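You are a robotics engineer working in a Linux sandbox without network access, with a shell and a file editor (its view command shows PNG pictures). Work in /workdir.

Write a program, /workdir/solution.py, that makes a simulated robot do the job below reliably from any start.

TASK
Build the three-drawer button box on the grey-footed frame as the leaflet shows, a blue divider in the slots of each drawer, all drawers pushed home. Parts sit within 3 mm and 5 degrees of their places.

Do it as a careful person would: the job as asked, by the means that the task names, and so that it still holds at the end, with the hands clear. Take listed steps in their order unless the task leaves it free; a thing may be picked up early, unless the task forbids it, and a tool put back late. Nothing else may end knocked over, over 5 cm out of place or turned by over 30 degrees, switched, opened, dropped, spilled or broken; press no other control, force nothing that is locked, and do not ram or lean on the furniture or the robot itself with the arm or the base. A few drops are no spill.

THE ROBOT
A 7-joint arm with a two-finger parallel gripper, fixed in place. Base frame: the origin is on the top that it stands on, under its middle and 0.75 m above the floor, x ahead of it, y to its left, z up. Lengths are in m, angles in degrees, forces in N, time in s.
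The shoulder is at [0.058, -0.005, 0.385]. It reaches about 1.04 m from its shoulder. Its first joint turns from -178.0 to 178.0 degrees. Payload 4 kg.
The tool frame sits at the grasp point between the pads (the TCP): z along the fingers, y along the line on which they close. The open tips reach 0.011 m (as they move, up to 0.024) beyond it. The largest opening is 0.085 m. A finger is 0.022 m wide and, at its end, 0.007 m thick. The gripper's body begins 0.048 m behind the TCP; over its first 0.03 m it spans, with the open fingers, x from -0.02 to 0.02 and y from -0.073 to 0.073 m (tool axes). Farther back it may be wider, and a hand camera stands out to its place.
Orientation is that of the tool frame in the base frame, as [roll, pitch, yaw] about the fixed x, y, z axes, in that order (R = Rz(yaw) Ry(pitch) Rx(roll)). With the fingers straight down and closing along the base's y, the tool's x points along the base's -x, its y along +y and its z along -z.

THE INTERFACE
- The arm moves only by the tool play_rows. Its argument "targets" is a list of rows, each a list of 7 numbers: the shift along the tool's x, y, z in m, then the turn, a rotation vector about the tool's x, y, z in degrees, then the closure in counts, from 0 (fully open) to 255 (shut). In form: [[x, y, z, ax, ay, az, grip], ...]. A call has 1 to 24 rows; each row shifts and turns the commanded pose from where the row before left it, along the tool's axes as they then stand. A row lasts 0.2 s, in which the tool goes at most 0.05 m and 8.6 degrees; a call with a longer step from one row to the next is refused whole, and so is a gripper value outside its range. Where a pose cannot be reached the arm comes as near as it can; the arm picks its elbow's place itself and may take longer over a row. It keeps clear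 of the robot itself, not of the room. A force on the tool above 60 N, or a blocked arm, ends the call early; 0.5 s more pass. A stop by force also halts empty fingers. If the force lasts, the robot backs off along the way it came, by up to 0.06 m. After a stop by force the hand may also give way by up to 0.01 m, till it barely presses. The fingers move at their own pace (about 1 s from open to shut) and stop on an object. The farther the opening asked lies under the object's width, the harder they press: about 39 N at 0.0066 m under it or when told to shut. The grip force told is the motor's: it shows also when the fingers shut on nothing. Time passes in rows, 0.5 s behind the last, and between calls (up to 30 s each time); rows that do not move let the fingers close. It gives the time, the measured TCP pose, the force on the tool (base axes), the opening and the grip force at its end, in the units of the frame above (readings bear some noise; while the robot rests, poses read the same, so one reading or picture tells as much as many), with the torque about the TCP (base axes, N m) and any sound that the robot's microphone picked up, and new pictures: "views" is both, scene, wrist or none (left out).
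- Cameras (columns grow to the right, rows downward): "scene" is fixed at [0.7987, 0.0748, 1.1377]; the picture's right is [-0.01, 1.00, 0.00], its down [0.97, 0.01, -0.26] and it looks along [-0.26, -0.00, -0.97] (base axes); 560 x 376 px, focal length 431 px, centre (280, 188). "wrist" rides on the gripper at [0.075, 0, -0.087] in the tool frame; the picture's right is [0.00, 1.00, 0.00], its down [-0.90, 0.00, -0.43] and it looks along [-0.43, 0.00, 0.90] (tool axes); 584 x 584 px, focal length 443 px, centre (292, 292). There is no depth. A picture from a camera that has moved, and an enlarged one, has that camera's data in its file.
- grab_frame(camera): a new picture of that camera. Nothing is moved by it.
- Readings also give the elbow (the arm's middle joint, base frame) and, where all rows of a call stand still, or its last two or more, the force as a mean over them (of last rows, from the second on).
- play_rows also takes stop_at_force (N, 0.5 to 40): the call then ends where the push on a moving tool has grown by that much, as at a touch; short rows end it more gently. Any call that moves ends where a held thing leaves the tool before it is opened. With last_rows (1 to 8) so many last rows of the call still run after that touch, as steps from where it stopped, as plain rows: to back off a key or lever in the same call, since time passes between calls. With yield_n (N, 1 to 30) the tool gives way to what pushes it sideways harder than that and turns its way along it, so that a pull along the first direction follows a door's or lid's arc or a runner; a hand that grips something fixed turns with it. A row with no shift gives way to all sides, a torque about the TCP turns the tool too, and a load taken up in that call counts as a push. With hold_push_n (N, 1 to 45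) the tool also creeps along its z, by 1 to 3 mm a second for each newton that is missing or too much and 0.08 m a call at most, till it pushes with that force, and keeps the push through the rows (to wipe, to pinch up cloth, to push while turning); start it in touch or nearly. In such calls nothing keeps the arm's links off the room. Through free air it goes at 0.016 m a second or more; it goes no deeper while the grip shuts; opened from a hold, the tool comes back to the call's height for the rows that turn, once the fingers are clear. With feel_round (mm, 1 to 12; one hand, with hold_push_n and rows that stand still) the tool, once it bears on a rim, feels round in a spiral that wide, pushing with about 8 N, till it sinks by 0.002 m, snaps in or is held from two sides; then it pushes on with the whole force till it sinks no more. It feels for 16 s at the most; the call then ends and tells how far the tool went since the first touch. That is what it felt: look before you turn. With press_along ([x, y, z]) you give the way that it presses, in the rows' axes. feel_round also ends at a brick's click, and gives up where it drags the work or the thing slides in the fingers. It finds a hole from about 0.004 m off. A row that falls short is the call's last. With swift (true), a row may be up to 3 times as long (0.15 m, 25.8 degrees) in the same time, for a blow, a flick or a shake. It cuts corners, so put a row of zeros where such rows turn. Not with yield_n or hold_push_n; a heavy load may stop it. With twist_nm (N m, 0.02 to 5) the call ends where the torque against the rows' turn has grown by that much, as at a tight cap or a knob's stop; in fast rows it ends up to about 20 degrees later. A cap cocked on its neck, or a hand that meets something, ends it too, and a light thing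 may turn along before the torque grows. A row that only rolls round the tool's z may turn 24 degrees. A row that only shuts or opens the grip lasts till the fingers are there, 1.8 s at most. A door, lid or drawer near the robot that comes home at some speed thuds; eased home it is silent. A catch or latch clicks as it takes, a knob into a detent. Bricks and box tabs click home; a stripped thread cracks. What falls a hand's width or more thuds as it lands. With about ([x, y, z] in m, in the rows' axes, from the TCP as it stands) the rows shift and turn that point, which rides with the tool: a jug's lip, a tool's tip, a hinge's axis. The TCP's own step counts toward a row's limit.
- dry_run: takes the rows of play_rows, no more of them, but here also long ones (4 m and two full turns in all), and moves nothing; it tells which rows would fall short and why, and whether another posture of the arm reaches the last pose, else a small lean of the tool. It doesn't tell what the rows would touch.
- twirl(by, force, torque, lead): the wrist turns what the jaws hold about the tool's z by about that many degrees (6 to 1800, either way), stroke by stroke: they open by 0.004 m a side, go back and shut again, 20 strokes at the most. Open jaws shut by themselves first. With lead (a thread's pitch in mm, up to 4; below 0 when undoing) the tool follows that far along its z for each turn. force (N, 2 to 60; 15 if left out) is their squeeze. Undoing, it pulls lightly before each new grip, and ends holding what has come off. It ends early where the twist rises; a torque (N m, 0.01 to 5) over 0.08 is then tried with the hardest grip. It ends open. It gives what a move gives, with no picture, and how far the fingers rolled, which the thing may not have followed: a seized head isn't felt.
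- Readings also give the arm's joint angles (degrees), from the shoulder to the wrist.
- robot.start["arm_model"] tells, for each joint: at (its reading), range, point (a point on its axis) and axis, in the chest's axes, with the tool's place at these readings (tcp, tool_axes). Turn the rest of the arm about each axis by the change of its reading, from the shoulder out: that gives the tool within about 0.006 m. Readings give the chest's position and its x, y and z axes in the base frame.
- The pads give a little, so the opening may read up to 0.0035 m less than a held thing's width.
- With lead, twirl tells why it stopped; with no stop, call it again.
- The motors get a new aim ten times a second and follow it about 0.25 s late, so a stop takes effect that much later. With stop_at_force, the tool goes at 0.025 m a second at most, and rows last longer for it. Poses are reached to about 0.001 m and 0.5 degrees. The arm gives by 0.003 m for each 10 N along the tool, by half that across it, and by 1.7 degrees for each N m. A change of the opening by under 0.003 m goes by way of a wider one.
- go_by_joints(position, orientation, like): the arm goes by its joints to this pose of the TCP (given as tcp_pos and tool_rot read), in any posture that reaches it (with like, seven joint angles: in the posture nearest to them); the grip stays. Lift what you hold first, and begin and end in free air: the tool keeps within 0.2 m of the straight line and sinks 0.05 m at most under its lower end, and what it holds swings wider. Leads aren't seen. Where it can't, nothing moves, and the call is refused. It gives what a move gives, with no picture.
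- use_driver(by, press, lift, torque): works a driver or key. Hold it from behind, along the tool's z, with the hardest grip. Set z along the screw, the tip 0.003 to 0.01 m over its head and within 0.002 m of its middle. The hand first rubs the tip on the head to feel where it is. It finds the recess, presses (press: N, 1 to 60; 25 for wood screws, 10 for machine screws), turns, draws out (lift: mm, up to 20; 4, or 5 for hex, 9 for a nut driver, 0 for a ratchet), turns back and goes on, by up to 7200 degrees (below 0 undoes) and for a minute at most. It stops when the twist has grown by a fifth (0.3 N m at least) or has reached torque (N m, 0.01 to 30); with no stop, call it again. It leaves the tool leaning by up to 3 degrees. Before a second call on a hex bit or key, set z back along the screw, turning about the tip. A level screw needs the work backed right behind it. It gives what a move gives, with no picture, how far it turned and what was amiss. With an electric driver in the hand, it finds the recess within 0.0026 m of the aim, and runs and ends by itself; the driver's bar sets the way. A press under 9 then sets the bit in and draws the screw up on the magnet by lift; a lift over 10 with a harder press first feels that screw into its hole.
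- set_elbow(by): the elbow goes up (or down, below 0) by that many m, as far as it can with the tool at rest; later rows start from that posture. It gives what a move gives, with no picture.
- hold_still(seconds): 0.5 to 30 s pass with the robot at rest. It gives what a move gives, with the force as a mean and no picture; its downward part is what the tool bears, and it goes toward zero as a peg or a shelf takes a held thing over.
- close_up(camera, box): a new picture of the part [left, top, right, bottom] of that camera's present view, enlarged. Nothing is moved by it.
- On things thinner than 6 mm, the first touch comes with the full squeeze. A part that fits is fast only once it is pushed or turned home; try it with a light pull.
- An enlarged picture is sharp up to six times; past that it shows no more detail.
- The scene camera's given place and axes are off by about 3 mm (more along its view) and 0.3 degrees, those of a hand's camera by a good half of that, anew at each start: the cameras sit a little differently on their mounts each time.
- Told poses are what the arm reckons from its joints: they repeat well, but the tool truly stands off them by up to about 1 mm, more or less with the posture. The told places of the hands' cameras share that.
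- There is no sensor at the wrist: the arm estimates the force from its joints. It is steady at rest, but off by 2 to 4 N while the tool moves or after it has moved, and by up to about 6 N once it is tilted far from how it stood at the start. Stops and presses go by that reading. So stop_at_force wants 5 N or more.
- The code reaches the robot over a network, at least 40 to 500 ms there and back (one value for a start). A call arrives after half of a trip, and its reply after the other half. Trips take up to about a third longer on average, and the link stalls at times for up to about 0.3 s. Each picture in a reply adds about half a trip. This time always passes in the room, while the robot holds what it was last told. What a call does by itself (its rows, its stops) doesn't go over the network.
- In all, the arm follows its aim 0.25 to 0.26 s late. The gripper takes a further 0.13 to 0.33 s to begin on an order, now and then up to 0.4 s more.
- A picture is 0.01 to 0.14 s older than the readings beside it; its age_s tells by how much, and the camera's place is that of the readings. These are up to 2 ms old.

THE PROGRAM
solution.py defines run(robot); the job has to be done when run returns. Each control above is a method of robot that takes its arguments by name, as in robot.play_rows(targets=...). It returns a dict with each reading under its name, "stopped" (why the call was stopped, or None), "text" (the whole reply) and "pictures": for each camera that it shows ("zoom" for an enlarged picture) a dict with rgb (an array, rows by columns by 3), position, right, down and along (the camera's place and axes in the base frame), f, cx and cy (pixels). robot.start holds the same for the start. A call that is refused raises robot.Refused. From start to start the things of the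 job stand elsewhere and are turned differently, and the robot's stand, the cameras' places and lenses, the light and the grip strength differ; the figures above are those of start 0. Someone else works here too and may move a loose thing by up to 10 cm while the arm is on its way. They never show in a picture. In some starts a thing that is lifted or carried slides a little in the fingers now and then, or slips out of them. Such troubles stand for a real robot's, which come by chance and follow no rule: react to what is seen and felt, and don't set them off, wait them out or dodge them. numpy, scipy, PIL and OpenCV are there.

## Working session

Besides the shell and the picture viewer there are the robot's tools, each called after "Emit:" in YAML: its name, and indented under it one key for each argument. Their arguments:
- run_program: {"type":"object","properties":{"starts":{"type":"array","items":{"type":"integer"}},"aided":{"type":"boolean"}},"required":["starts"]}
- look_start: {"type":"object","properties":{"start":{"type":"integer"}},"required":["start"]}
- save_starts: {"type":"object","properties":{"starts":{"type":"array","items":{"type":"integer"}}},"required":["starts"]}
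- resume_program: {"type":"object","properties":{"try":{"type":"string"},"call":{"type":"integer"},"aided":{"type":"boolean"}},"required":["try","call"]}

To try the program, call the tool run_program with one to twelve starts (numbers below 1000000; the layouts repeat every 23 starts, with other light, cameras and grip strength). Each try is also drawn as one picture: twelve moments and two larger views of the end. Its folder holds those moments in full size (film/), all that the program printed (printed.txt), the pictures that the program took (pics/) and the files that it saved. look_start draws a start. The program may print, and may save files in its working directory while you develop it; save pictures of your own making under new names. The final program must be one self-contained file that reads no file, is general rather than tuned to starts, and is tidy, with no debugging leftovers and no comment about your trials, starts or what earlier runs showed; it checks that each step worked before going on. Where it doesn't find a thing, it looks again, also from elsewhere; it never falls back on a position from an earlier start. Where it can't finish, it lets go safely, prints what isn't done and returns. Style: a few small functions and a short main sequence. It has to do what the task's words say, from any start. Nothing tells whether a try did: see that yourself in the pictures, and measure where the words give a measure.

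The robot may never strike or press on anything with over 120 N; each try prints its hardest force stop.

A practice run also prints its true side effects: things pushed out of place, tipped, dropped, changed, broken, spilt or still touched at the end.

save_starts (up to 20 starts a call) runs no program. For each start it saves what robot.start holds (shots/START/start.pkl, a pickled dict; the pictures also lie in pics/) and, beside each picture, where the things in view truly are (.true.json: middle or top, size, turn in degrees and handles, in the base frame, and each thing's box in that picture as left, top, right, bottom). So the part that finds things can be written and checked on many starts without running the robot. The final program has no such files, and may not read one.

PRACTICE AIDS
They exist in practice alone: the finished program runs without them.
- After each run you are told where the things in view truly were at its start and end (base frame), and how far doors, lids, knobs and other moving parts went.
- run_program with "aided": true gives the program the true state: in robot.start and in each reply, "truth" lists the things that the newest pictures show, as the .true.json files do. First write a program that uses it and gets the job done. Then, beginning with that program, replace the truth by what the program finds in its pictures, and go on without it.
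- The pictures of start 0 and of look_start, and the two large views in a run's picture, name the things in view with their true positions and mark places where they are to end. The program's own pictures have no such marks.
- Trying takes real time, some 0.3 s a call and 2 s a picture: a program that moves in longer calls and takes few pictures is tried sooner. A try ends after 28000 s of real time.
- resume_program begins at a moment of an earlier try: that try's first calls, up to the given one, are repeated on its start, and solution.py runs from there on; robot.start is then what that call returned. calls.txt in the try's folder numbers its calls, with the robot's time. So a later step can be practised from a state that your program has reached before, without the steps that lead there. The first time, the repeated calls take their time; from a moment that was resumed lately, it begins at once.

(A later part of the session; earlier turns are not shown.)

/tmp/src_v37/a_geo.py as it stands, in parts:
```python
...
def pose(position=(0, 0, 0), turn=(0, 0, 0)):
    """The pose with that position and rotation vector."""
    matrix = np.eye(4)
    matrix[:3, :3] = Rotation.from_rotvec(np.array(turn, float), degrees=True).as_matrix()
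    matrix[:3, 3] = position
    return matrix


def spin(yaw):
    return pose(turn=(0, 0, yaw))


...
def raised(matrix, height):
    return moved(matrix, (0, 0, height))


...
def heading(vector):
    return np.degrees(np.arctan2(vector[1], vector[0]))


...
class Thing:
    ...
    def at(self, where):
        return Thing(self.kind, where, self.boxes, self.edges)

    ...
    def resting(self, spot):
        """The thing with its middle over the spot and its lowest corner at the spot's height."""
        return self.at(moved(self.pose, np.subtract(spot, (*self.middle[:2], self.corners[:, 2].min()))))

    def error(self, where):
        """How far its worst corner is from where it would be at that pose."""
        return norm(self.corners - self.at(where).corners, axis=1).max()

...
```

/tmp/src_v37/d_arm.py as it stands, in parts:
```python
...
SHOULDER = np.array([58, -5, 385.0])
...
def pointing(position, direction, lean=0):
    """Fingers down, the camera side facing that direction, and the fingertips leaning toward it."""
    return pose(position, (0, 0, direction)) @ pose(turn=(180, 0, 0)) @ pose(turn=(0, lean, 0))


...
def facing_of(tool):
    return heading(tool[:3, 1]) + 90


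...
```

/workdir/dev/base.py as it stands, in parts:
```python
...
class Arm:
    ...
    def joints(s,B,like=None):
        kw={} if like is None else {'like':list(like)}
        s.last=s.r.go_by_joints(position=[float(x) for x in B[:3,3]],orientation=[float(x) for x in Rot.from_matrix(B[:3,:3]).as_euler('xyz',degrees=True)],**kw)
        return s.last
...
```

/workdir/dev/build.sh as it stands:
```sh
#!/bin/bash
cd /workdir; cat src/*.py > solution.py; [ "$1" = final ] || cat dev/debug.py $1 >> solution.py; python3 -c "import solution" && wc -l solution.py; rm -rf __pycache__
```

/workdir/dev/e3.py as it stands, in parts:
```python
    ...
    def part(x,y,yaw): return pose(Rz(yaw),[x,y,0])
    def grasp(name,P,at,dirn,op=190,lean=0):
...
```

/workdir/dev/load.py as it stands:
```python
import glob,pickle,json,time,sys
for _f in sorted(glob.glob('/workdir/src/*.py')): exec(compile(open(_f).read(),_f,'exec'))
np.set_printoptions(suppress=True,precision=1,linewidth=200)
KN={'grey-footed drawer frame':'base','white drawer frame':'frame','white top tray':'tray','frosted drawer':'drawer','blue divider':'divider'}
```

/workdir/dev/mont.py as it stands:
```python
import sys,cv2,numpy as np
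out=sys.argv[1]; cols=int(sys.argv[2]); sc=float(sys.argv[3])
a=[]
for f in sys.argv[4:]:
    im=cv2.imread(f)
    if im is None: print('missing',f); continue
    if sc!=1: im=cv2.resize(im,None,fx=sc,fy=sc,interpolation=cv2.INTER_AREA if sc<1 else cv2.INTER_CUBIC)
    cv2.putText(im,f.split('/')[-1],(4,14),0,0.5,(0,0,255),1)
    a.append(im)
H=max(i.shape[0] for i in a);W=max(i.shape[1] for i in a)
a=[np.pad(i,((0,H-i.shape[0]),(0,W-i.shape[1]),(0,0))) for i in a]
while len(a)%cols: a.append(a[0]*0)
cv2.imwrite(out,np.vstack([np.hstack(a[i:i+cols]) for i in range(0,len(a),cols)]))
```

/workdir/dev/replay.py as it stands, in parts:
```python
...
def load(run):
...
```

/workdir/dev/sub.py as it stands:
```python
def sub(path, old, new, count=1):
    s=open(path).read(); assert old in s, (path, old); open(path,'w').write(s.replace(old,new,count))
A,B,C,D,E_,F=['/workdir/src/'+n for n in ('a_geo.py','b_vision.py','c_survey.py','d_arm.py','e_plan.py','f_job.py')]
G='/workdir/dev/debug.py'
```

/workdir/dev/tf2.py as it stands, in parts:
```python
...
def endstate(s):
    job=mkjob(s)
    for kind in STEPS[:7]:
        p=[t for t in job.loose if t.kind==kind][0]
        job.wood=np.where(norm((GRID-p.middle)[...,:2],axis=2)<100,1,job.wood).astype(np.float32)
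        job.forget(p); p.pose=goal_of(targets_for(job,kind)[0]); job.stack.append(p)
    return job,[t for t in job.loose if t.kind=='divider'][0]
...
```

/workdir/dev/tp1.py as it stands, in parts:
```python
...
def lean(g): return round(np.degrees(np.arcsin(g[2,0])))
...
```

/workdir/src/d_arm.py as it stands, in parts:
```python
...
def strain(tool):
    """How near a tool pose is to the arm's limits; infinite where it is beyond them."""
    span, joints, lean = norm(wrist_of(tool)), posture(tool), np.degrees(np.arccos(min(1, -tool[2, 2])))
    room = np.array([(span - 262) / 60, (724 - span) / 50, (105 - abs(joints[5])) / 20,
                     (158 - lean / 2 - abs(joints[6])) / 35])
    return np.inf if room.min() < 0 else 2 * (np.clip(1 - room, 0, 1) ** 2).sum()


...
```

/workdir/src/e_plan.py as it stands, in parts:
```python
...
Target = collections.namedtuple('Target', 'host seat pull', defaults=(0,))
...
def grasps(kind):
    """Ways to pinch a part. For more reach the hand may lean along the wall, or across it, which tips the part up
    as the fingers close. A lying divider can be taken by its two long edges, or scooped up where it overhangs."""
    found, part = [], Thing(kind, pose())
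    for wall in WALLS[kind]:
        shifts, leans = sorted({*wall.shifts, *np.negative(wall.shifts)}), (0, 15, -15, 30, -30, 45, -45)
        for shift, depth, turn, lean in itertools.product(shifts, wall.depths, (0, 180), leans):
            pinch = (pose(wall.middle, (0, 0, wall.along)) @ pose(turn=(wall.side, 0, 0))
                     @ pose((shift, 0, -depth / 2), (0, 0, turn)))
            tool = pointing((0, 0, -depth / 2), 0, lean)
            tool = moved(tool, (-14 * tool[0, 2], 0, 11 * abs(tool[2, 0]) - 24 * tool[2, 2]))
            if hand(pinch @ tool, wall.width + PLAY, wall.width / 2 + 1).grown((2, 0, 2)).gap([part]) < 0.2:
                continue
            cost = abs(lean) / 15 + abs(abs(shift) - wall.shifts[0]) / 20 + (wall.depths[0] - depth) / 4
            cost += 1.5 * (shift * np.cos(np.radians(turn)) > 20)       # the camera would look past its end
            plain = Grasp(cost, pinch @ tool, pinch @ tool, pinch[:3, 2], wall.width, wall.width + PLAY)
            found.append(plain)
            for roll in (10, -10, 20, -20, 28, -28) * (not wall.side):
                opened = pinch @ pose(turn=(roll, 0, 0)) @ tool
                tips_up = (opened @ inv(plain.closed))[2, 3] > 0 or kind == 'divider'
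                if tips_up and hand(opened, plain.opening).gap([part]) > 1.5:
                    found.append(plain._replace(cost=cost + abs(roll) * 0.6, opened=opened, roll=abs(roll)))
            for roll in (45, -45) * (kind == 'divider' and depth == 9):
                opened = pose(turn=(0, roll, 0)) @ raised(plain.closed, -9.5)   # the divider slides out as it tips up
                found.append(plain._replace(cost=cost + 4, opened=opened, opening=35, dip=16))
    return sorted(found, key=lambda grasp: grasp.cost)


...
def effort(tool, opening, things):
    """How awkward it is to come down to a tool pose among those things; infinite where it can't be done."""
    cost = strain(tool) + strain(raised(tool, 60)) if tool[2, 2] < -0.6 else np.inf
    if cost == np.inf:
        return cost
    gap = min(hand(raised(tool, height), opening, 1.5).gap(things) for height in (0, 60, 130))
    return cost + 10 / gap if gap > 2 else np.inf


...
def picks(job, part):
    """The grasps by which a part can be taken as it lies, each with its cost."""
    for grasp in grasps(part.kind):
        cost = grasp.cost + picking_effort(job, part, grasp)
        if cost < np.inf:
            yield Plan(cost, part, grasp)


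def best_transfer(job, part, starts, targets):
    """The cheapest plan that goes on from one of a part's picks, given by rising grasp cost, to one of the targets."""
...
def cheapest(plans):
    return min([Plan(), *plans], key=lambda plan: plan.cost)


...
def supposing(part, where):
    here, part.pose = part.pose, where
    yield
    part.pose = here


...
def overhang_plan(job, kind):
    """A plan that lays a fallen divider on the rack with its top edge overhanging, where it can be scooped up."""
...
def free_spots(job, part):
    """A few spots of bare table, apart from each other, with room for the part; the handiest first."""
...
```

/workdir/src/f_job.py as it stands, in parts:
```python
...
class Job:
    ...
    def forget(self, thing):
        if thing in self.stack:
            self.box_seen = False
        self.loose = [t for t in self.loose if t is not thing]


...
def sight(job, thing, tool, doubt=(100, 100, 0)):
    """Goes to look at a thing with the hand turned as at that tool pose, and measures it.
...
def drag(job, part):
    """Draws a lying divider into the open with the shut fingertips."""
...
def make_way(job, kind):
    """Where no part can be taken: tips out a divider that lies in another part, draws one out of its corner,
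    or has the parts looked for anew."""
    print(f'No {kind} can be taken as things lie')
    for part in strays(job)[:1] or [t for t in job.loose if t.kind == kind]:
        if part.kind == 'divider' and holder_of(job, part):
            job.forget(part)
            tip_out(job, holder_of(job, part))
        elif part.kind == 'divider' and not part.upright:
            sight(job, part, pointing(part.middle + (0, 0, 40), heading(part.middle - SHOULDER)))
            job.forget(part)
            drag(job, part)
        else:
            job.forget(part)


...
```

```bash
cd /workdir; python3 - <<'E'
import glob,re
for f in sorted(glob.glob('runs/*/printed.txt')):
    L=open(f).read().split('\n')
    for i,l in enumerate(L):
        if 'dip 16' in l:
            res='?'
            for m in L[i+1:i+14]:
                if m.startswith('Step'): res=m[8:60]; break
                if 'set_down' in m or ' insert ' in m: res='OK'; break
            g=re.search(r'at (\[.*?\]) down (\[.*?\]).*cost (\S+)',l)
            print(f[5:17],g.group(1),g.group(2),g.group(3),res)
E
```

```text
032_start0/p [ -0.  -35.6  55. ] [ 0.3 -0.7 -0.7] 13.8 the divider is not where it was
032_start0/p [-0.  -3.6 55. ] [-0.3  0.7 -0.7] 9.7 OK
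032_start11/ [ 0.  0. 53.] [-0.7 -0.  -0.7] 8.4 OK
032_start2/p [ 0.  0. 53.] [ 0.5  0.5 -0.7] 8.4 OK
032_start20/ [ 0.  13.  55.3] [-0.6  0.5 -0.6] 12.4 OK
032_start6/p [ 0.  0. 53.] [ 0.5 -0.5 -0.7] 8.5 the divider lies otherwise than it seemed
032_start6/p [ 0.  0. 53.] [ 0.5 -0.5 -0.7] 8.9 the divider lies otherwise than it seemed
032_start6/p [ 0.  0. 53.] [ 0.5 -0.5 -0.7] 9.0 the divider lies otherwise than it seemed
032_start6/p [ 0.  0. 53.] [ 0.5 -0.5 -0.7] 8.9 the divider lies otherwise than it seemed
032_start6/p [ 0.  0. 53.] [ 0.5 -0.5 -0.7] 8.8 the divider lies otherwise than it seemed
032_start6/p [ 0.  0. 53.] [ 0.5 -0.5 -0.7] 8.8 the divider lies otherwise than it seemed
033_start1/p [-0.  -3.6 55. ] [ 0.3  0.7 -0.7] 10.6 OK
033_start10/ [ 0.  0. 53.] [ 0.5  0.5 -0.7] 9.4 OK
033_start14/ [ 0.  0. 53.] [-0.   0.7 -0.7] 9.4 OK
033_start14/ [ 0.  0. 53.] [-0.   0.7 -0.7] 9.5 OK
033_start14/ [ 0.  0. 53.] [-0.   0.7 -0.7] 9.5 OK
033_start4/p [-0.  -3.6 55. ] [ 0.7  0.3 -0.7] 10.6 OK
033_start8/p [ 0.  0. 53.] [-0.  -0.7 -0.7] 9.6 OK
036_start15/ [-0.  -7.  55.3] [-0.1  0.8 -0.6] 12.1 OK
039_start3/p [ -0.  -39.   55.3] [-0.1  0.8 -0.6] 17.6 the fingers did not close on the divider as they sho
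039_start3/p [ -0.  -39.   55.3] [-0.1  0.8 -0.6] 20.3 the fingers did not close on the divider as they sho
039_start3/p [-0.  -7.  55.3] [ 0.   0.8 -0.6] 16.0 the divider lies otherwise than it seemed
039_start3/p [ -0.  -39.   55.3] [-0.1  0.8 -0.6] 23.2 the fingers did not close on the divider as they sho
039_start3/p [ -0.  -39.   55.3] [-0.1  0.8 -0.6] 26.3 the fingers did not close on the divider as they sho
039_start3/p [ -0.  -39.   55.3] [-0.1  0.8 -0.6] 29.2 the fingers did not close on the divider as they sho
039_start3/p [ -0.  -39.   55.3] [-0.1  0.8 -0.6] 32.2 the fingers did not close on the divider as they sho
```

```bash
cd /workdir; python3 dev/mont.py /tmp/m136.png 3 0.6 runs/039_start3/v057.jpg runs/039_start3/v058.jpg runs/039_start3/v061.jpg runs/039_start3/v064.jpg runs/039_start3/v065.jpg runs/039_start3/v060.jpg; cat dev/tf3.py
```

```text
"""Offline: plan chains (with drags) from saved states or for random flat dividers."""
exec(open("/workdir/dev/tf2.py").read().rsplit("if __name__",1)[0])
def fromstate(run,n):
    start,_=pickle.load(open(f'/workdir/runs/{run}/log.pkl','rb')); rb=Rb(); rb.start=start; job=Job(rb)
    st=pickle.load(open(f'/workdir/runs/{run}/state{n}.pkl','rb'))[0]
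    st.update(loose=[Thing(*t) for t in st['loose']], stack=[Thing(*t) for t in st['stack']], fixed={k: Thing(*t) for k, t in st['fixed'].items()}, dropped=st['dropped'] and Thing(*st['dropped']))
    vars(job).update(st); return job
def chain2(job,d):
    out=[]
    for _ in range(6):
        p=choose_plan(job,'divider')
        if p.part is None:
            try: press,shift=drag_for(job,d)
            except Trouble: return out+['NONE']
            out.append(f'drag {shift[:2]} lean {np.degrees(np.arccos(-press[2,2])):.0f}'); d.pose=d.resting((d.middle+shift)*(1,1,0)).pose; continue
        out.append(('S' if p.grasp.dip else 'W' if p.grasp.width>3 else p.part.kind)+' '+desc(p))
        if p.target.host is not None: return out
        p.part.pose=raised(p.target.seat,-4.5*(p.grasp.width>3))
    return out+['LOOP']
if __name__=='__main__':
  if '_' in sys.argv[1]:
    job=fromstate(sys.argv[1],sys.argv[2]); d=[t for t in job.loose if t.kind=='divider'][0]; t0=time.time(); print(d.middle, chain2(job,d),time.time()-t0)
  else:
   for s in map(int,sys.argv[1:]):
    job,d=endstate(s); rack=job.fixed['rack']; rng=np.random.default_rng(s); t0=time.time()
    for k in range(4):
        while True:
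            if k<1: xy=rng.uniform(-1,1,2)*(55,35)
            elif k<2: xy=rng.uniform(-1,1,2)*(130,110)
            else: xy=apply(inv(rack.pose),rack.middle+rng.uniform(.1,1)*(job.stack[0].middle-rack.middle)+rng.normal(0,50,3))[:2]
            yaw=rng.normal(0,25+40*(k>1))+180*rng.integers(2)
            d.pose=rack.pose@d.at(spin(yaw)@pose(turn=(0,rng.choice([90,-90]),0))).resting((*xy,18*(k<1))).pose
            if k<1 or d.gap(job.things(d))>1: break
        print(s,f'r {norm((d.middle-SHOULDER)[:2]):.0f} z {d.middle[2]:.0f}',' | '.join(chain2(job,d)),f'{time.time()-t0:.1f}s',flush=True); t0=time.time()
```

View /tmp/m136.png

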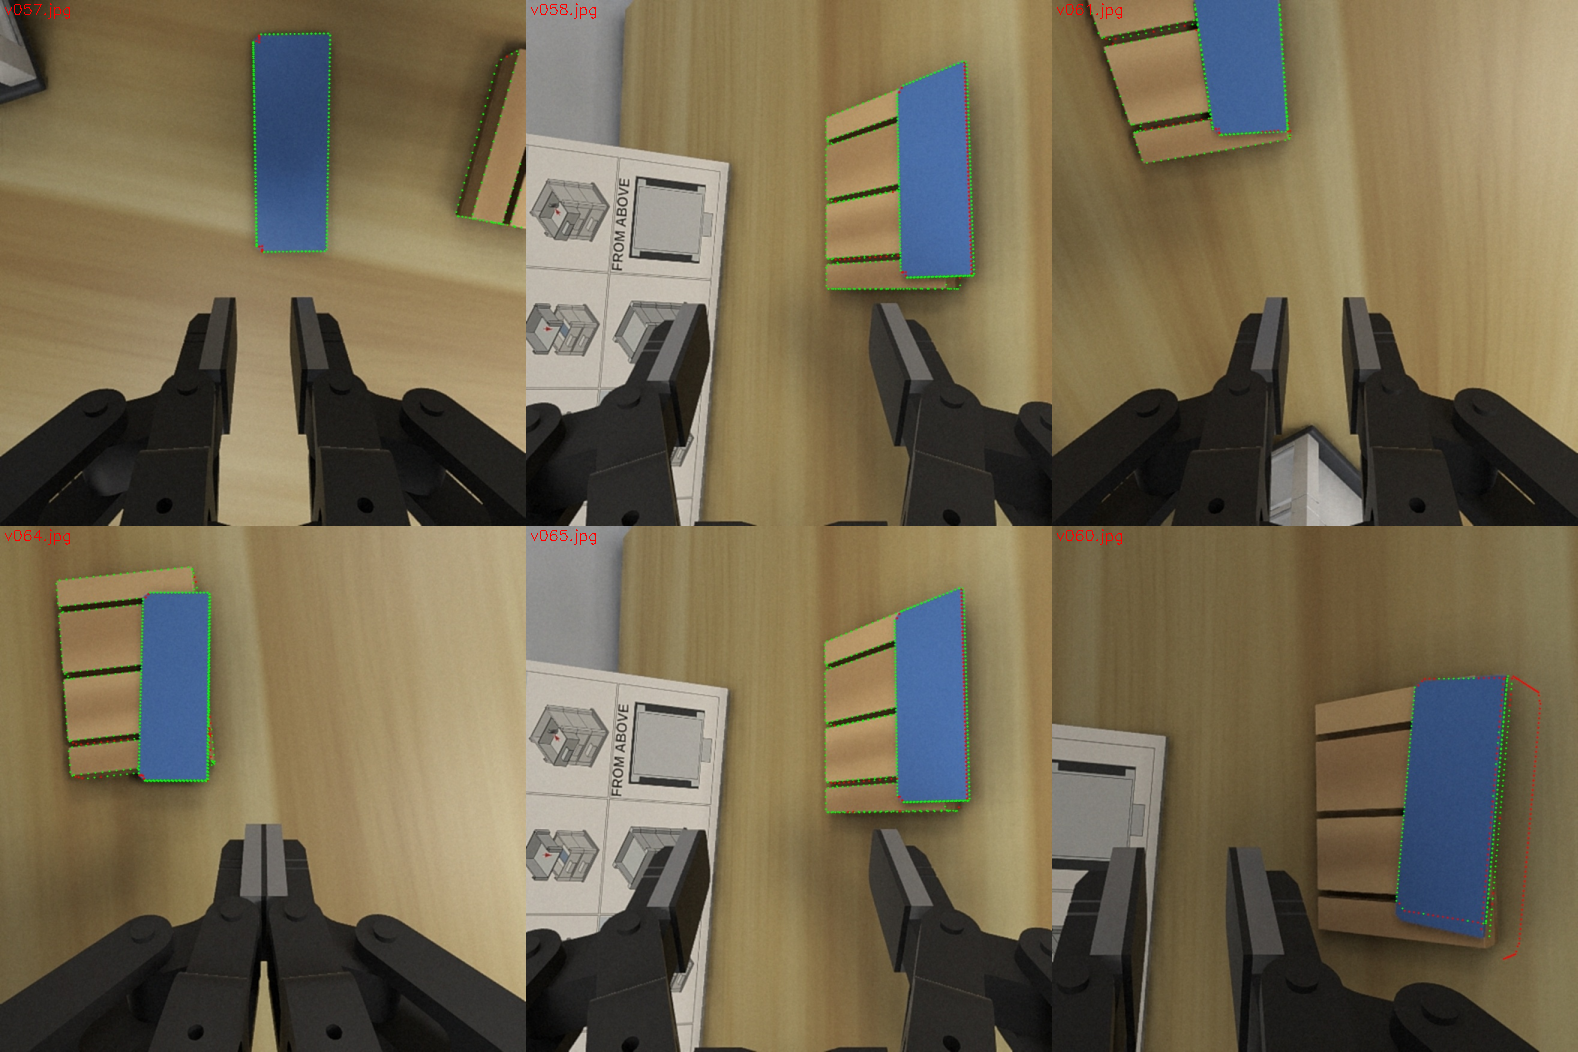

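```bash
cd /workdir; cat dev/tf2.py | head -30; cat > dev/tf4.py <<'E'
"""Offline: can a flat divider be laid on the rack and scooped, per layout?"""
exec(open("/workdir/dev/tf3.py").read().rsplit("if __name__",1)[0])
if __name__=='__main__':
  for s in map(int,sys.argv[1:]):
    job,d=endstate(s); rack=job.fixed['rack']; t0=time.time()
    spot=free_spots(job,d)[0]; out=[]
    for yaw in (0,90):
        d.pose=d.at(spin(yaw)@pose(turn=(0,90,0))).resting(spot).pose
        p=overhang_plan(job,'divider')
        if p.part is None: out.append('NONE'); continue
        with supposing(d,raised(p.target.seat,-4.5)):
            q=cheapest(x for x in picks(job,d) if x.grasp.dip)
            out.append(f'{p.cost:.1f} scoop y {q.grasp.closed[1,3]:.0f} lean {lean(q.grasp.closed) or round(np.degrees(np.arcsin(q.grasp.closed[1,2])))} {q.cost:.1f}')
    print(s,f'r {norm((rack.middle-SHOULDER)[:2]):.0f}',out,f'{time.time()-t0:.1f}s',flush=True)
E
(python3 dev/tf4.py $(seq 0 11) > /tmp/a.txt &  python3 dev/tf4.py $(seq 12 22) > /tmp/b.txt; wait); cat /tmp/a.txt /tmp/b.txt
```

```text
"""Offline: can a flat divider near the rack be planned for, with the box built up to the last divider?"""
exec(open('/workdir/dev/tp1.py').read().split("if __name__")[0])
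def endstate(s):
    job=mkjob(s)
    for kind in STEPS[:7]:
        p=[t for t in job.loose if t.kind==kind][0]
        job.wood=np.where(norm((GRID-p.middle)[...,:2],axis=2)<100,1,job.wood).astype(np.float32)
        job.forget(p); p.pose=goal_of(targets_for(job,kind)[0]); job.stack.append(p)
    return job,[t for t in job.loose if t.kind=='divider'][0]
def chain(job,d):
    out=[]
    for _ in range(5):
        for pl in (direct_plan,detour_plan,overhang_plan):
            p=pl(job,'divider')
            if p.part is not None: break
        else: return out+['NONE']
        out.append(pl.__name__[:3]+('S' if p.grasp.dip else 'W' if p.grasp.width>3 else '')+' '+desc(p))
        if pl is direct_plan: return out
        p.part.pose=raised(p.target.seat,-3.5*(pl is overhang_plan))
    return out+['LOOP']
if __name__=='__main__':
  for s in map(int,sys.argv[1:]):
    job,d=endstate(s); rack=job.fixed['rack']; rng=np.random.default_rng(s); t0=time.time()
    for k in range(4):
        while True:
            xy=rng.uniform(-1,1,2)*((55,35) if k<2 else (130,110)); yaw=rng.normal(0,25)+180*rng.integers(2)
            d.pose=rack.pose@d.at(spin(yaw)@pose(turn=(0,rng.choice([90,-90]),0))).resting((*xy,18*(k<2))).pose
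            if k<2 or d.gap(job.things(d))>1: break
        print(s,f'r {norm((d.middle-SHOULDER)[:2]):.0f} z {d.middle[2]:.0f}',' | '.join(chain(job,d)),f'{time.time()-t0:.1f}s'); t0=time.time()
0 r 580 ['13.3 scoop y -4 lean 15 9.6', '20.7 scoop y 25 lean -30 17.0'] 8.4s
1 r 689 ['13.8 scoop y -4 lean 15 9.6', '14.7 scoop y 27 lean -30 11.7'] 8.4s
2 r 628 ['11.4 scoop y 0 lean 0 8.6', '11.4 scoop y 0 lean 0 8.6'] 9.1s
3 r 815 ['21.2 scoop y -39 lean 30 14.8', 'NONE'] 9.2s
4 r 676 ['12.4 scoop y -4 lean 15 9.6', '12.4 scoop y -4 lean 15 9.6'] 10.0s
5 r 676 ['11.4 scoop y 0 lean 0 8.6', '11.4 scoop y 0 lean 0 8.6'] 12.0s
6 r 676 ['13.5 scoop y 7 lean -30 10.7', '13.5 scoop y 7 lean -30 10.7'] 10.3s
7 r 659 ['11.4 scoop y 0 lean 0 8.6', '11.4 scoop y 0 lean 0 8.6'] 10.3s
8 r 254 ['13.3 scoop y 0 lean 0 8.6', '13.3 scoop y 0 lean 0 8.6'] 10.5s
9 r 726 ['11.5 scoop y 0 lean 0 8.6', '11.5 scoop y 0 lean 0 8.6'] 9.9s
10 r 676 ['11.3 scoop y 0 lean 0 8.6', '11.3 scoop y 0 lean 0 8.6'] 10.3s
11 r 252 ['12.4 scoop y 0 lean 0 8.6', '12.4 scoop y 0 lean 0 8.6'] 11.4s
12 r 678 ['11.4 scoop y 0 lean 0 8.6', '11.4 scoop y 0 lean 0 8.6'] 9.2s
13 r 676 ['14.2 scoop y 7 lean -30 10.7', '14.2 scoop y 7 lean -30 10.7'] 8.6s
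14 r 678 ['11.3 scoop y 0 lean 0 8.6', '11.3 scoop y 0 lean 0 8.6'] 9.5s
15 r 676 ['11.4 scoop y 0 lean 0 8.6', '11.4 scoop y 0 lean 0 8.6'] 10.4s
16 r 254 ['13.4 scoop y 0 lean 0 8.6', '12.8 scoop y 0 lean 0 8.6'] 10.9s
17 r 254 ['13.3 scoop y 0 lean 0 8.6', '12.7 scoop y 0 lean 0 8.6'] 10.9s
18 r 678 ['15.0 scoop y -7 lean 30 10.7', '15.5 scoop y 27 lean -30 11.7'] 10.2s
19 r 676 ['11.4 scoop y 0 lean 0 8.6', '11.4 scoop y 0 lean 0 8.6'] 10.2s
20 r 678 ['14.9 scoop y -7 lean 30 10.7', '16.0 scoop y -7 lean 30 10.7'] 9.4s
21 r 254 ['12.7 scoop y 0 lean 0 8.6', '13.4 scoop y 0 lean 0 8.6'] 10.4s
22 r 678 ['11.6 scoop y 0 lean 0 8.6', '11.6 scoop y 0 lean 0 8.6'] 10.4s
```

```bash
cd /workdir; python3 - <<'E'
exec(open('/workdir/dev/sub.py').read())
sub(E_, '''            for roll in (45, -45) * (kind == 'divider' and depth == 9):''', '''            for roll in (45, -45) * (depth == 9 and int(abs(plain.closed[1, 3]) < 15)):''')
sub(E_, '''if tool[2, 2] < -0.6 else np.inf''', '''if tool[2, 2] < -0.49 else np.inf''')
E
python3 dev/tf4.py 0 1 3 18; python3 - <<'E'
exec(open('/workdir/dev/load.py').read())
for g in grasps('divider'):
    if g.dip: print(g.cost, g.closed[:3,3], g.closed[:3,2], (pose(turn=(0,90,0))@g.opened)[:3,2])
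E
```

```text
0 r 580 ['13.3 scoop y -4 lean 15 9.6', 'NONE'] 5.7s
1 r 689 ['13.8 scoop y -4 lean 15 9.6', '14.9 scoop y 10 lean -45 11.9'] 5.6s
3 r 815 ['18.3 scoop y -10 lean 45 11.9', '18.3 scoop y 10 lean 45 11.9'] 5.0s
18 r 678 ['15.0 scoop y -7 lean 30 10.7', '15.7 scoop y 10 lean -45 11.9'] 6.3s
7.0 [ 0.  0. 53.] [ 0. -0. -1.] [-0.7 -0.   0.7]
7.0 [ 0.  0. 53.] [ 0. -0. -1.] [-0.7 -0.  -0.7]
7.0 [ 0.  0. 53.] [-0.  0. -1.] [-0.7  0.   0.7]
7.0 [ 0.  0. 53.] [-0.  0. -1.] [-0.7  0.  -0.7]
8.0 [-0.  -3.6 55. ] [ 0.   0.3 -1. ] [-0.7  0.3  0.7]
8.0 [-0.  -3.6 55. ] [ 0.   0.3 -1. ] [-0.7  0.3 -0.7]
8.0 [ 0.   3.6 55. ] [ 0.  -0.3 -1. ] [-0.7 -0.3  0.7]
8.0 [ 0.   3.6 55. ] [ 0.  -0.3 -1. ] [-0.7 -0.3 -0.7]
8.0 [ 0.   3.6 55. ] [-0.  -0.3 -1. ] [-0.7 -0.3  0.7]
8.0 [ 0.   3.6 55. ] [-0.  -0.3 -1. ] [-0.7 -0.3 -0.7]
8.0 [-0.  -3.6 55. ] [-0.   0.3 -1. ] [-0.7  0.3  0.7]
8.0 [-0.  -3.6 55. ] [-0.   0.3 -1. ] [-0.7  0.3 -0.7]
9.0 [-0.  -7.  55.3] [ 0.   0.5 -0.9] [-0.6  0.5  0.6]
9.0 [-0.  -7.  55.3] [ 0.   0.5 -0.9] [-0.6  0.5 -0.6]
9.0 [ 0.   7.  55.3] [-0.  -0.5 -0.9] [-0.6 -0.5  0.6]
9.0 [ 0.   7.  55.3] [-0.  -0.5 -0.9] [-0.6 -0.5 -0.6]
9.0 [ 0.   7.  55.3] [-0.  -0.5 -0.9] [-0.6 -0.5  0.6]
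9.0 [ 0.   7.  55.3] [-0.  -0.5 -0.9] [-0.6 -0.5 -0.6]
9.0 [-0.  -7.  55.3] [ 0.   0.5 -0.9] [-0.6  0.5  0.6]
9.0 [-0.  -7.  55.3] [ 0.   0.5 -0.9] [-0.6  0.5 -0.6]
10.0 [ -0.  -13.   55.3] [-0.  -0.5 -0.9] [-0.6 -0.5  0.6]
10.0 [ -0.  -13.   55.3] [-0.  -0.5 -0.9] [-0.6 -0.5 -0.6]
10.0 [ -0.  -13.   55.3] [-0.  -0.5 -0.9] [-0.6 -0.5  0.6]
10.0 [ -0.  -13.   55.3] [-0.  -0.5 -0.9] [-0.6 -0.5 -0.6]
10.0 [-0.  -9.9 53.7] [ 0.   0.7 -0.7] [-0.5  0.7  0.5]
10.0 [-0.  -9.9 53.7] [ 0.   0.7 -0.7] [-0.5  0.7 -0.5]
10.0 [ 0.   9.9 53.7] [-0.  -0.7 -0.7] [-0.5 -0.7  0.5]
10.0 [ 0.   9.9 53.7] [-0.  -0.7 -0.7] [-0.5 -0.7 -0.5]
10.0 [ 0.   9.9 53.7] [-0.  -0.7 -0.7] [-0.5 -0.7  0.5]
10.0 [ 0.   9.9 53.7] [-0.  -0.7 -0.7] [-0.5 -0.7 -0.5]
10.0 [-0.  -9.9 53.7] [ 0.   0.7 -0.7] [-0.5  0.7  0.5]
10.0 [-0.  -9.9 53.7] [ 0.   0.7 -0.7] [-0.5  0.7 -0.5]
10.0 [ 0.  13.  55.3] [ 0.   0.5 -0.9] [-0.6  0.5  0.6]
10.0 [ 0.  13.  55.3] [ 0.   0.5 -0.9] [-0.6  0.5 -0.6]
10.0 [ 0.  13.  55.3] [ 0.   0.5 -0.9] [-0.6  0.5  0.6]
10.0 [ 0.  13.  55.3] [ 0.   0.5 -0.9] [-0.6  0.5 -0.6]
11.0 [ -0.  -10.1  53.7] [-0.  -0.7 -0.7] [-0.5 -0.7  0.5]
11.0 [ -0.  -10.1  53.7] [-0.  -0.7 -0.7] [-0.5 -0.7 -0.5]
11.0 [ -0.  -10.1  53.7] [-0.  -0.7 -0.7] [-0.5 -0.7  0.5]
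11.0 [ -0.  -10.1  53.7] [-0.  -0.7 -0.7] [-0.5 -0.7 -0.5]
11.0 [ 0.  10.1 53.7] [ 0.   0.7 -0.7] [-0.5  0.7  0.5]
11.0 [ 0.  10.1 53.7] [ 0.   0.7 -0.7] [-0.5  0.7 -0.5]
11.0 [ 0.  10.1 53.7] [ 0.   0.7 -0.7] [-0.5  0.7  0.5]
11.0 [ 0.  10.1 53.7] [ 0.   0.7 -0.7] [-0.5  0.7 -0.5]
```

```bash
cd /workdir; python3 - <<'E'
exec(open("/workdir/dev/tf3.py").read().rsplit("if __name__",1)[0])
job,d=endstate(0); rack=job.fixed['rack']; print(rack.pose[:3,3],heading(rack.pose[:3,0]), job.stack[0].middle, job.fixed['leaflet'].middle)
spot=free_spots(job,d)[0]; print(spot)
d.pose=d.at(spin(90)@pose(turn=(0,90,0))).resting(spot).pose
P=list(picks(job,d)); print(len(P),[(round(p.cost,1),p.grasp.closed[:3,3].round(),round(facing_of(d.pose@p.grasp.closed))) for p in P])
for yaw, side in zip((0, 90, 180, 270), (58, 40, 58, 40)):
  for turn in (0,180):
    seat=rack.pose @ spin(yaw) @ pose((side - 25, 0, 24), (0, 90, 0)) @ spin(turn)
    plan=best_transfer(job,d,picks(job,d),[Target(None,seat)])
    with supposing(d,raised(seat,-4.5)): q=cheapest(p for p in picks(job,d) if p.grasp.dip)
    print(yaw,turn,plan.cost,q.cost)
E
```

```text
[564. 278.   0.] 45.00000000000001 [453. 131.  33.] [307.1 365.9 131.8]
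[540. -36.   0.]
17 [(np.float64(0.9), array([-20.,   0.,  19.]), 0), (np.float64(1.7), array([-20., -15.,  19.]), 0), (np.float64(1.7), array([-20.,  15.,  19.]), 0), (np.float64(1.9), array([-22.,   4.,  19.]), 0), (np.float64(1.9), array([-22.,  -4.,  19.]), 0), (np.float64(2.7), array([-22., -11.,  19.]), 0), (np.float64(2.7), array([-22., -19.,  19.]), 0), (np.float64(2.7), array([-22.,  19.,  19.]), 0), (np.float64(2.7), array([-22.,  11.,  19.]), 0), (np.float64(3.0), array([-23.,   7.,  19.]), 0), (np.float64(3.0), array([-23.,  -7.,  19.]), 0), (np.float64(3.8), array([-23.,  -8.,  19.]), 0), (np.float64(3.8), array([-23., -22.,  19.]), 0), (np.float64(3.9), array([-23.,  22.,  19.]), 0), (np.float64(3.8), array([-23.,   8.,  19.]), 0), (np.float64(6.2), array([-21.,  10.,  19.]), 0), (np.float64(5.9), array([-21.,  -5.,  19.]), 0)]
0 0 3.708102681098602 inf
0 180 inf inf
90 0 3.6294996842960967 inf
90 180 inf inf
180 0 3.6157159875809244 inf
180 180 inf inf
270 0 inf 9.621497569520157
270 180 inf 9.621497569520171
```

```bash
cd /workdir; grep -c "leant" runs/*/printed.txt | grep -v ":0"; grep -h "leant" runs/0[23]*/printed.txt | head -20; python3 - <<'E'
import pickle, numpy as np
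st, log = pickle.load(open('runs/039_start3/log.pkl','rb'))
for i,(name,kw,r) in enumerate(log[:12],1):
    if isinstance(r,dict):
        print(i,name,len(kw.get('targets',[])),r.get('clock'),r.get('tcp_pos'),r.get('tool_rot'),r.get('joint angles'),r.get('elbow'), [l for l in r['text'].split('\n') if 'leant' in l or 'heard' in l])
E
```

```text
runs/033_start19/printed.txt:74
runs/037_start3/printed.txt:1
runs/039_start3/printed.txt:4
[ 149.2 c52]    TEXT ['the wrist leant on something, up to 20 N']
[ 150.5 c53]    TEXT ['the wrist leant on something, up to 51 N']
[ 151.4 c54]    TEXT ['the wrist leant on something, up to 51 N']
[ 153.3 c55]    TEXT ['the wrist leant on something, up to 67 N']
[ 161.7 c57]    TEXT ['the wrist leant on something, up to 37 N']
[ 163.0 c58]    TEXT ['the wrist leant on something, up to 54 N']
[ 163.9 c59]    TEXT ['the wrist leant on something, up to 42 N']
[ 165.7 c60]    TEXT ['the wrist leant on something, up to 64 N']
[ 166.8 c61]    TEXT ['the wrist leant on something, up to 4 N']
[ 174.6 c62]    TEXT ['the wrist leant on something, up to 14 N']
[ 175.9 c63]    TEXT ['the wrist leant on something, up to 33 N']
[ 176.8 c64]    TEXT ['the wrist leant on something, up to 33 N']
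[ 178.7 c65]    TEXT ['the wrist leant on something, up to 79 N']
[ 179.8 c66]    TEXT ['the wrist leant on something, up to 6 N']
[ 187.2 c67]    TEXT ['the wrist leant on something, up to 27 N']
[ 188.6 c68]    TEXT ['the wrist leant on something, up to 59 N']
[ 189.5 c69]    TEXT ['the wrist leant on something, up to 60 N']
[ 191.2 c70]    TEXT ['the wrist leant on something, up to 70 N']
[ 200.4 c72]    TEXT ['the wrist leant on something, up to 16 N']
[ 201.7 c73]    TEXT ['the wrist leant on something, up to 53 N']
1 play_rows 2 258.1 [0.3898, 0.2508, 0.1024] [176.6, -1.4, 73.1] [41.6, 41.1, 4.3, 116.4, -2.4, 19.5, 36.9] [0.271, 0.18, 0.702] []
2 play_rows 7 260.4 [0.3896, 0.2502, 0.2425] [176.6, -1.5, 73.1] [42.3, 23.8, 5.1, 110.2, -0.1, 42.9, 35.4] [0.1901, 0.111, 0.77] []
3 play_rows 3 261.9 [0.3898, 0.2513, 0.2419] [176.6, -1.4, 73.1] [42.3, 24.0, 5.0, 110.0, -0.1, 43.0, 35.4] [0.19, 0.111, 0.769] []
4 play_rows 1 263.0 [0.3898, 0.2513, 0.242] [176.6, -1.4, 73.1] [42.3, 24.0, 5.0, 110.0, -0.1, 43.0, 35.4] [0.19, 0.111, 0.769] []
5 close_up 0 None None None None None []
6 play_rows 12 268.7 [0.4318, 0.2497, 0.1614] [178.8, 28.1, 130.2] [58.1, 41.7, 8.4, 105.9, 33.9, 42.5, 51.7] [0.213, 0.2351, 0.6979] []
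7 play_rows 7 271.3 [0.4584, 0.2461, 0.1205] [178.8, 44.2, 160.6] [93.0, 62.9, 51.1, 123.1, 70.4, 0.0, 24.7] [0.048, 0.3771, 0.5721] ['the forearm leant on something, up to 46 N']
8 set_elbow 0 272.5 [0.4585, 0.2464, 0.1204] [178.8, 44.2, 160.6] [93.0, 62.9, 51.1, 123.0, 70.4, 0.0, 24.7] [0.048, 0.3771, 0.5721] ['the forearm leant on something, up to 50 N']
9 play_rows 3 273.7 [0.4588, 0.2483, 0.1191] [179.0, 44.2, 161.0] [92.9, 63.0, 50.8, 122.8, 70.4, 0.3, 24.8] [0.049, 0.3771, 0.5719] ['the forearm leant on something, up to 78 N']
10 play_rows 2 275.0 [0.4592, 0.2483, 0.1195] [178.8, 44.2, 160.8] [92.9, 62.9, 50.9, 122.8, 70.4, 0.3, 24.8] [0.049, 0.3771, 0.5719] ['the forearm leant on something, up to 51 N']
11 play_rows 7 277.3 [0.4584, 0.2483, 0.2596] [179.0, 44.2, 161.0] [80.8, 31.7, 31.0, 120.5, 59.1, 31.0, 54.0] [0.1021, 0.2199, 0.741] ['the forearm leant on something, up to 10 N']
12 set_elbow 0 278.8 [0.4585, 0.2486, 0.2593] [179.0, 44.3, 161.0] [74.7, 30.5, 22.3, 120.3, 63.9, 35.1, 49.7] [0.1229, 0.206, 0.7461] []
```

```bash
cd /workdir; python3 - <<'E'
exec(open('/workdir/dev/sub.py').read())
sub(D, '''    room = np.array([(span - 262) / 60, (724 - span) / 50, (105 - abs(joints[5])) / 20,
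                     (158 - lean / 2 - abs(joints[6])) / 35])
''', '''    sideways = abs(spin(-joints[0]) @ tool)[1, 2]       # a hand that leans out of the arm's plane swings the elbow out
    room = np.array([(span - 262) / 60, (724 - span) / 50, (105 - abs(joints[5])) / 20,
                     (158 - lean / 2 - abs(joints[6])) / 35, (0.8 - sideways) / 0.35])
''')
sub(F, '''            sight(job, part, pointing(part.middle + (0, 0, 40), heading(part.middle - SHOULDER)))
            job.forget(part)
            drag(job, part)
''', '''            believed = part.pose
            sight(job, part, pointing(part.middle + (0, 0, 40), heading(part.middle - SHOULDER)))
            if part.error(believed) < 5:
                job.forget(part)
                drag(job, part)
''')
sub(E_, '''            for roll in (45, -45) * (depth == 9 and int(abs(plain.closed[1, 3]) < 15)):''', '''            for roll in (45, -45) if depth == 9 and abs(plain.closed[1, 3]) < 15 else ():''')
E
(python3 dev/tf4.py $(seq 0 11) > /tmp/a.txt &  python3 dev/tf4.py $(seq 12 22) > /tmp/b.txt; wait); cat /tmp/a.txt /tmp/b.txt;  (python3 dev/tp1.py $(seq 0 11) > /tmp/a.txt &  python3 dev/tp1.py $(seq 12 22) > /tmp/b.txt; wait); cat /tmp/a.txt /tmp/b.txt
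```

```text
0 r 580 ['15.1 scoop y -4 lean 15 11.4', 'NONE'] 5.6s
1 r 689 ['16.3 scoop y -4 lean 15 12.2', 'NONE'] 5.1s
2 r 628 ['11.4 scoop y 0 lean 0 8.6', '11.4 scoop y 0 lean 0 8.6'] 5.8s
3 r 815 ['20.1 scoop y 10 lean 45 12.7', '19.1 scoop y 10 lean 45 12.7'] 4.7s
4 r 676 ['12.4 scoop y -4 lean 15 9.6', '12.4 scoop y -4 lean 15 9.6'] 5.5s
5 r 676 ['11.4 scoop y 0 lean 0 8.6', '11.4 scoop y 0 lean 0 8.6'] 5.9s
6 r 676 ['16.1 scoop y 10 lean 45 12.4', '15.2 scoop y 10 lean 45 12.4'] 5.8s
7 r 659 ['11.4 scoop y 0 lean 0 8.6', '11.4 scoop y 0 lean 0 8.6'] 5.3s
8 r 254 ['13.3 scoop y 0 lean 0 8.6', '13.3 scoop y 0 lean 0 8.6'] 5.1s
9 r 726 ['11.5 scoop y 0 lean 0 8.6', '11.5 scoop y 0 lean 0 8.6'] 4.3s
10 r 676 ['11.3 scoop y 0 lean 0 8.6', '11.3 scoop y 0 lean 0 8.6'] 4.8s
11 r 252 ['12.4 scoop y 0 lean 0 8.6', '12.4 scoop y 0 lean 0 8.6'] 5.0s
12 r 678 ['11.4 scoop y 0 lean 0 8.6', '11.4 scoop y 0 lean 0 8.6'] 6.1s
13 r 676 ['17.6 scoop y 7 lean -30 14.1', '17.6 scoop y 7 lean -30 14.1'] 5.6s
14 r 678 ['11.3 scoop y 0 lean 0 8.6', '11.3 scoop y 0 lean 0 8.6'] 5.7s
15 r 676 ['11.4 scoop y 0 lean 0 8.6', '11.4 scoop y 0 lean 0 8.6'] 5.5s
16 r 254 ['13.4 scoop y 0 lean 0 8.6', '12.8 scoop y 0 lean 0 8.6'] 5.8s
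17 r 254 ['13.3 scoop y 0 lean 0 8.6', '12.7 scoop y 0 lean 0 8.6'] 6.0s
18 r 678 ['18.8 scoop y -7 lean 30 14.5', '20.3 scoop y -7 lean 30 14.5'] 6.2s
19 r 676 ['11.4 scoop y 0 lean 0 8.6', '11.4 scoop y 0 lean 0 8.6'] 4.9s
20 r 678 ['18.7 scoop y -7 lean 30 14.5', '19.8 scoop y -7 lean 30 14.5'] 4.9s
21 r 254 ['12.7 scoop y 0 lean 0 8.6', '13.4 scoop y 0 lean 0 8.6'] 4.9s
22 r 678 ['11.6 scoop y 0 lean 0 8.6', '11.6 scoop y 0 lean 0 8.6'] 4.5s
{'frame': 530, 'base': 530, 'tray': 664, 'drawer': 368, 'divider': 1598} 0.8082311153411865
0 dra 2.1 | div 2.7 | fra 1.1 | dra 2.1 | div 2.7 | fra 2.8 L15 | dra 3.1 | div 2.7 | tra 1.6 2.7s
1 dra 2.1 | div 2.7 | fra 1.1 | dra 2.1 | div 3.1 | fra 2.1 L-15 | [move drawer 6.8 L30 to [ 515. -116.]] dra 2.1 | div 9.5 R10 | tra 3.5 L-15 8.9s
2 dra 2.1 | div 2.7 | fra 1.1 | dra 2.7 | div 2.7 | fra 2.3 | dra 6.3 L-30 | div 2.7 | tra 1.6 3.8s
3 dra 2.1 | div 12.8 R10 | fra 1.1 | dra 2.1 | div 17.9 R20 | fra 2.5 | dra 2.1 | div 23.0 R28 | tra 1.6 4.0s
4 dra 3.5 | div 2.7 | fra 1.2 | dra 3.5 | div 2.7 | fra 3.5 L-30 | [move drawer 7.0 L15 to [533.6  53.6]] dra 3.5 | div 5.1 L-15 | tra 2.0 12.7s
5 dra 2.1 | div 2.7 | fra 2.2 L-15 | dra 2.5 | div 2.7 | fra 3.1 L-30 | [move drawer 6.6 L30 to [483. 236.]] dra 2.1 | div 5.0 L15 | tra 1.6 9.5s
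6 dra 2.1 | div 2.7 | fra 1.1 | dra 2.1 | div 2.7 | fra 3.1 L-30 | dra 7.0 L30 | div 5.0 L-15 | tra 1.6 3.3s
7 dra 4.0 p15 | div 2.7 | fra 1.1 | dra 2.8 | div 2.7 | fra 1.1 | dra 6.4 L-30 | div 3.9 | tra 2.6 L-15 3.2s
8 dra 4.7 p4 | div 3.8 L-15 | fra 1.1 | dra 2.1 | div 3.8 L-15 | fra 1.5 | dra 4.1 | div 9.5 L-30 | tra 3.6 L30 4.0s
9 dra 2.7 | div 3.1 | fra 1.6 | dra 3.0 | div 5.8 L-15 | fra 1.8 | dra 11.5 R10 | div 11.2 L-15 R10 | tra 2.4 3.9s
10 dra 2.3 | div 2.7 | fra 1.1 | dra 2.3 | div 2.7 | fra 3.1 L-30 | [move drawer 3.6 to [533.6 149.6]] dra 2.1 | div 5.0 L-15 | tra 2.0 25.1s
11 dra 3.4 | div 3.8 L-15 | fra 1.1 | dra 2.1 | div 3.9 L-15 | fra 3.4 L15 | dra 3.1 | div 5.0 L-15 | tra 15.7 L45 R10 4.8s
{'frame': 530, 'base': 530, 'tray': 664, 'drawer': 368, 'divider': 1598} 0.8129258155822754
12 dra 2.1 | div 2.7 | fra 1.1 | dra 2.1 | div 2.8 | fra 3.1 L-30 | [move drawer 6.5 L15 to [268. 419.]] dra 2.1 | div 4.8 L-15 | tra 1.6 12.4s
13 [move frame 7.6 L-30 to [ 348. -260.]] dra 3.4 | div 2.7 | fra 1.1 | dra 3.1 | div 2.7 | fra 1.1 | dra 10.0 L30 | div 5.0 L-15 | tra 4.0 L-30 18.7s
14 dra 2.6 | div 2.7 | fra 1.1 | dra 2.4 | div 2.8 | fra 3.2 L-30 | dra 10.5 R10 | div 4.8 L-15 | tra 1.6 3.1s
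15 dra 2.6 | div 3.4 | fra 1.1 | dra 2.6 | div 3.2 | fra 1.1 | [move drawer 8.2 L30 to [508. 165.]] dra 3.6 | div 5.0 L-15 | tra 1.9 7.8s
16 dra 2.5 | div 3.8 L-15 | fra 1.1 | dra 2.3 | div 3.8 L-15 | fra 1.1 | dra 3.7 | div 9.5 L-30 | tra 5.2 L45 3.5s
17 dra 4.7 p4 | div 3.8 L-15 | fra 1.1 | dra 3.7 | div 3.8 L-15 | fra 3.2 L30 | dra 4.8 | div 9.5 L-30 | tra 5.6 L30 6.7s
18 dra 2.3 | div 2.7 | fra 1.1 | dra 2.8 | div 2.8 | fra 3.4 L-15 | dra 9.4 L-45 | div 4.8 L-15 | tra 1.6 4.0s
19 dra 13.9 L-30 | div 3.8 L-15 | fra 1.1 | [move drawer 7.4 to [549.  28.]] dra 5.9 L-30 | div 3.8 L-15 | fra 1.1 | [move drawer 9.5 L15 to [515. 108.]] dra 5.7 L-30 | div 5.1 L-15 | tra 2.5 41.5s
20 dra 2.1 | div 2.7 | fra 1.1 | dra 2.1 | div 2.8 | fra 4.7 L15 | dra 7.3 L-30 | div 4.8 L-15 | tra 1.6 2.3s
21 dra 4.7 p4 | div 3.8 L-15 | fra 1.4 | dra 2.1 | div 3.8 L-15 | fra 2.1 L15 | dra 2.1 | div 9.5 L-30 | tra 8.1 L45 3.9s
22 dra 2.1 | div 2.7 | fra 1.1 | dra 2.1 | div 2.8 | fra 3.1 L-15 | dra 13.1 L-30 R10 | div 4.8 L-15 | tra 2.6 L-15 2.4s
```

```bash
cd /workdir; python3 - <<'E'
exec(open('/workdir/dev/sub.py').read())
sub(D, "(0.8 - sideways) / 0.35", "(1 - sideways) / 0.55")
E
cp -r src /tmp/src_v40; dev/build.sh; cat dev/sum.sh; awk 'length>120{print FILENAME": "FNR}' src/*.py
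```

```text
1639 solution.py
#!/bin/bash
# summary of runs: dev/sum.sh 022
for d in /workdir/runs/$1_*; do echo "== $(basename $d) $(grep END $d/printed.txt | cut -c1-80) elbows $(grep -c '   elbow' $d/printed.txt)"; grep -h "^Step\|LET GO\|^Not done\|DETOUR\|REFUSED\|leant\|out of reach\|Traceback\|Error" $d/printed.txt | sed 's/ joints.*DETOUR/ DETOUR/; s/; the commanded.*//' | cut -c1-230; done
```

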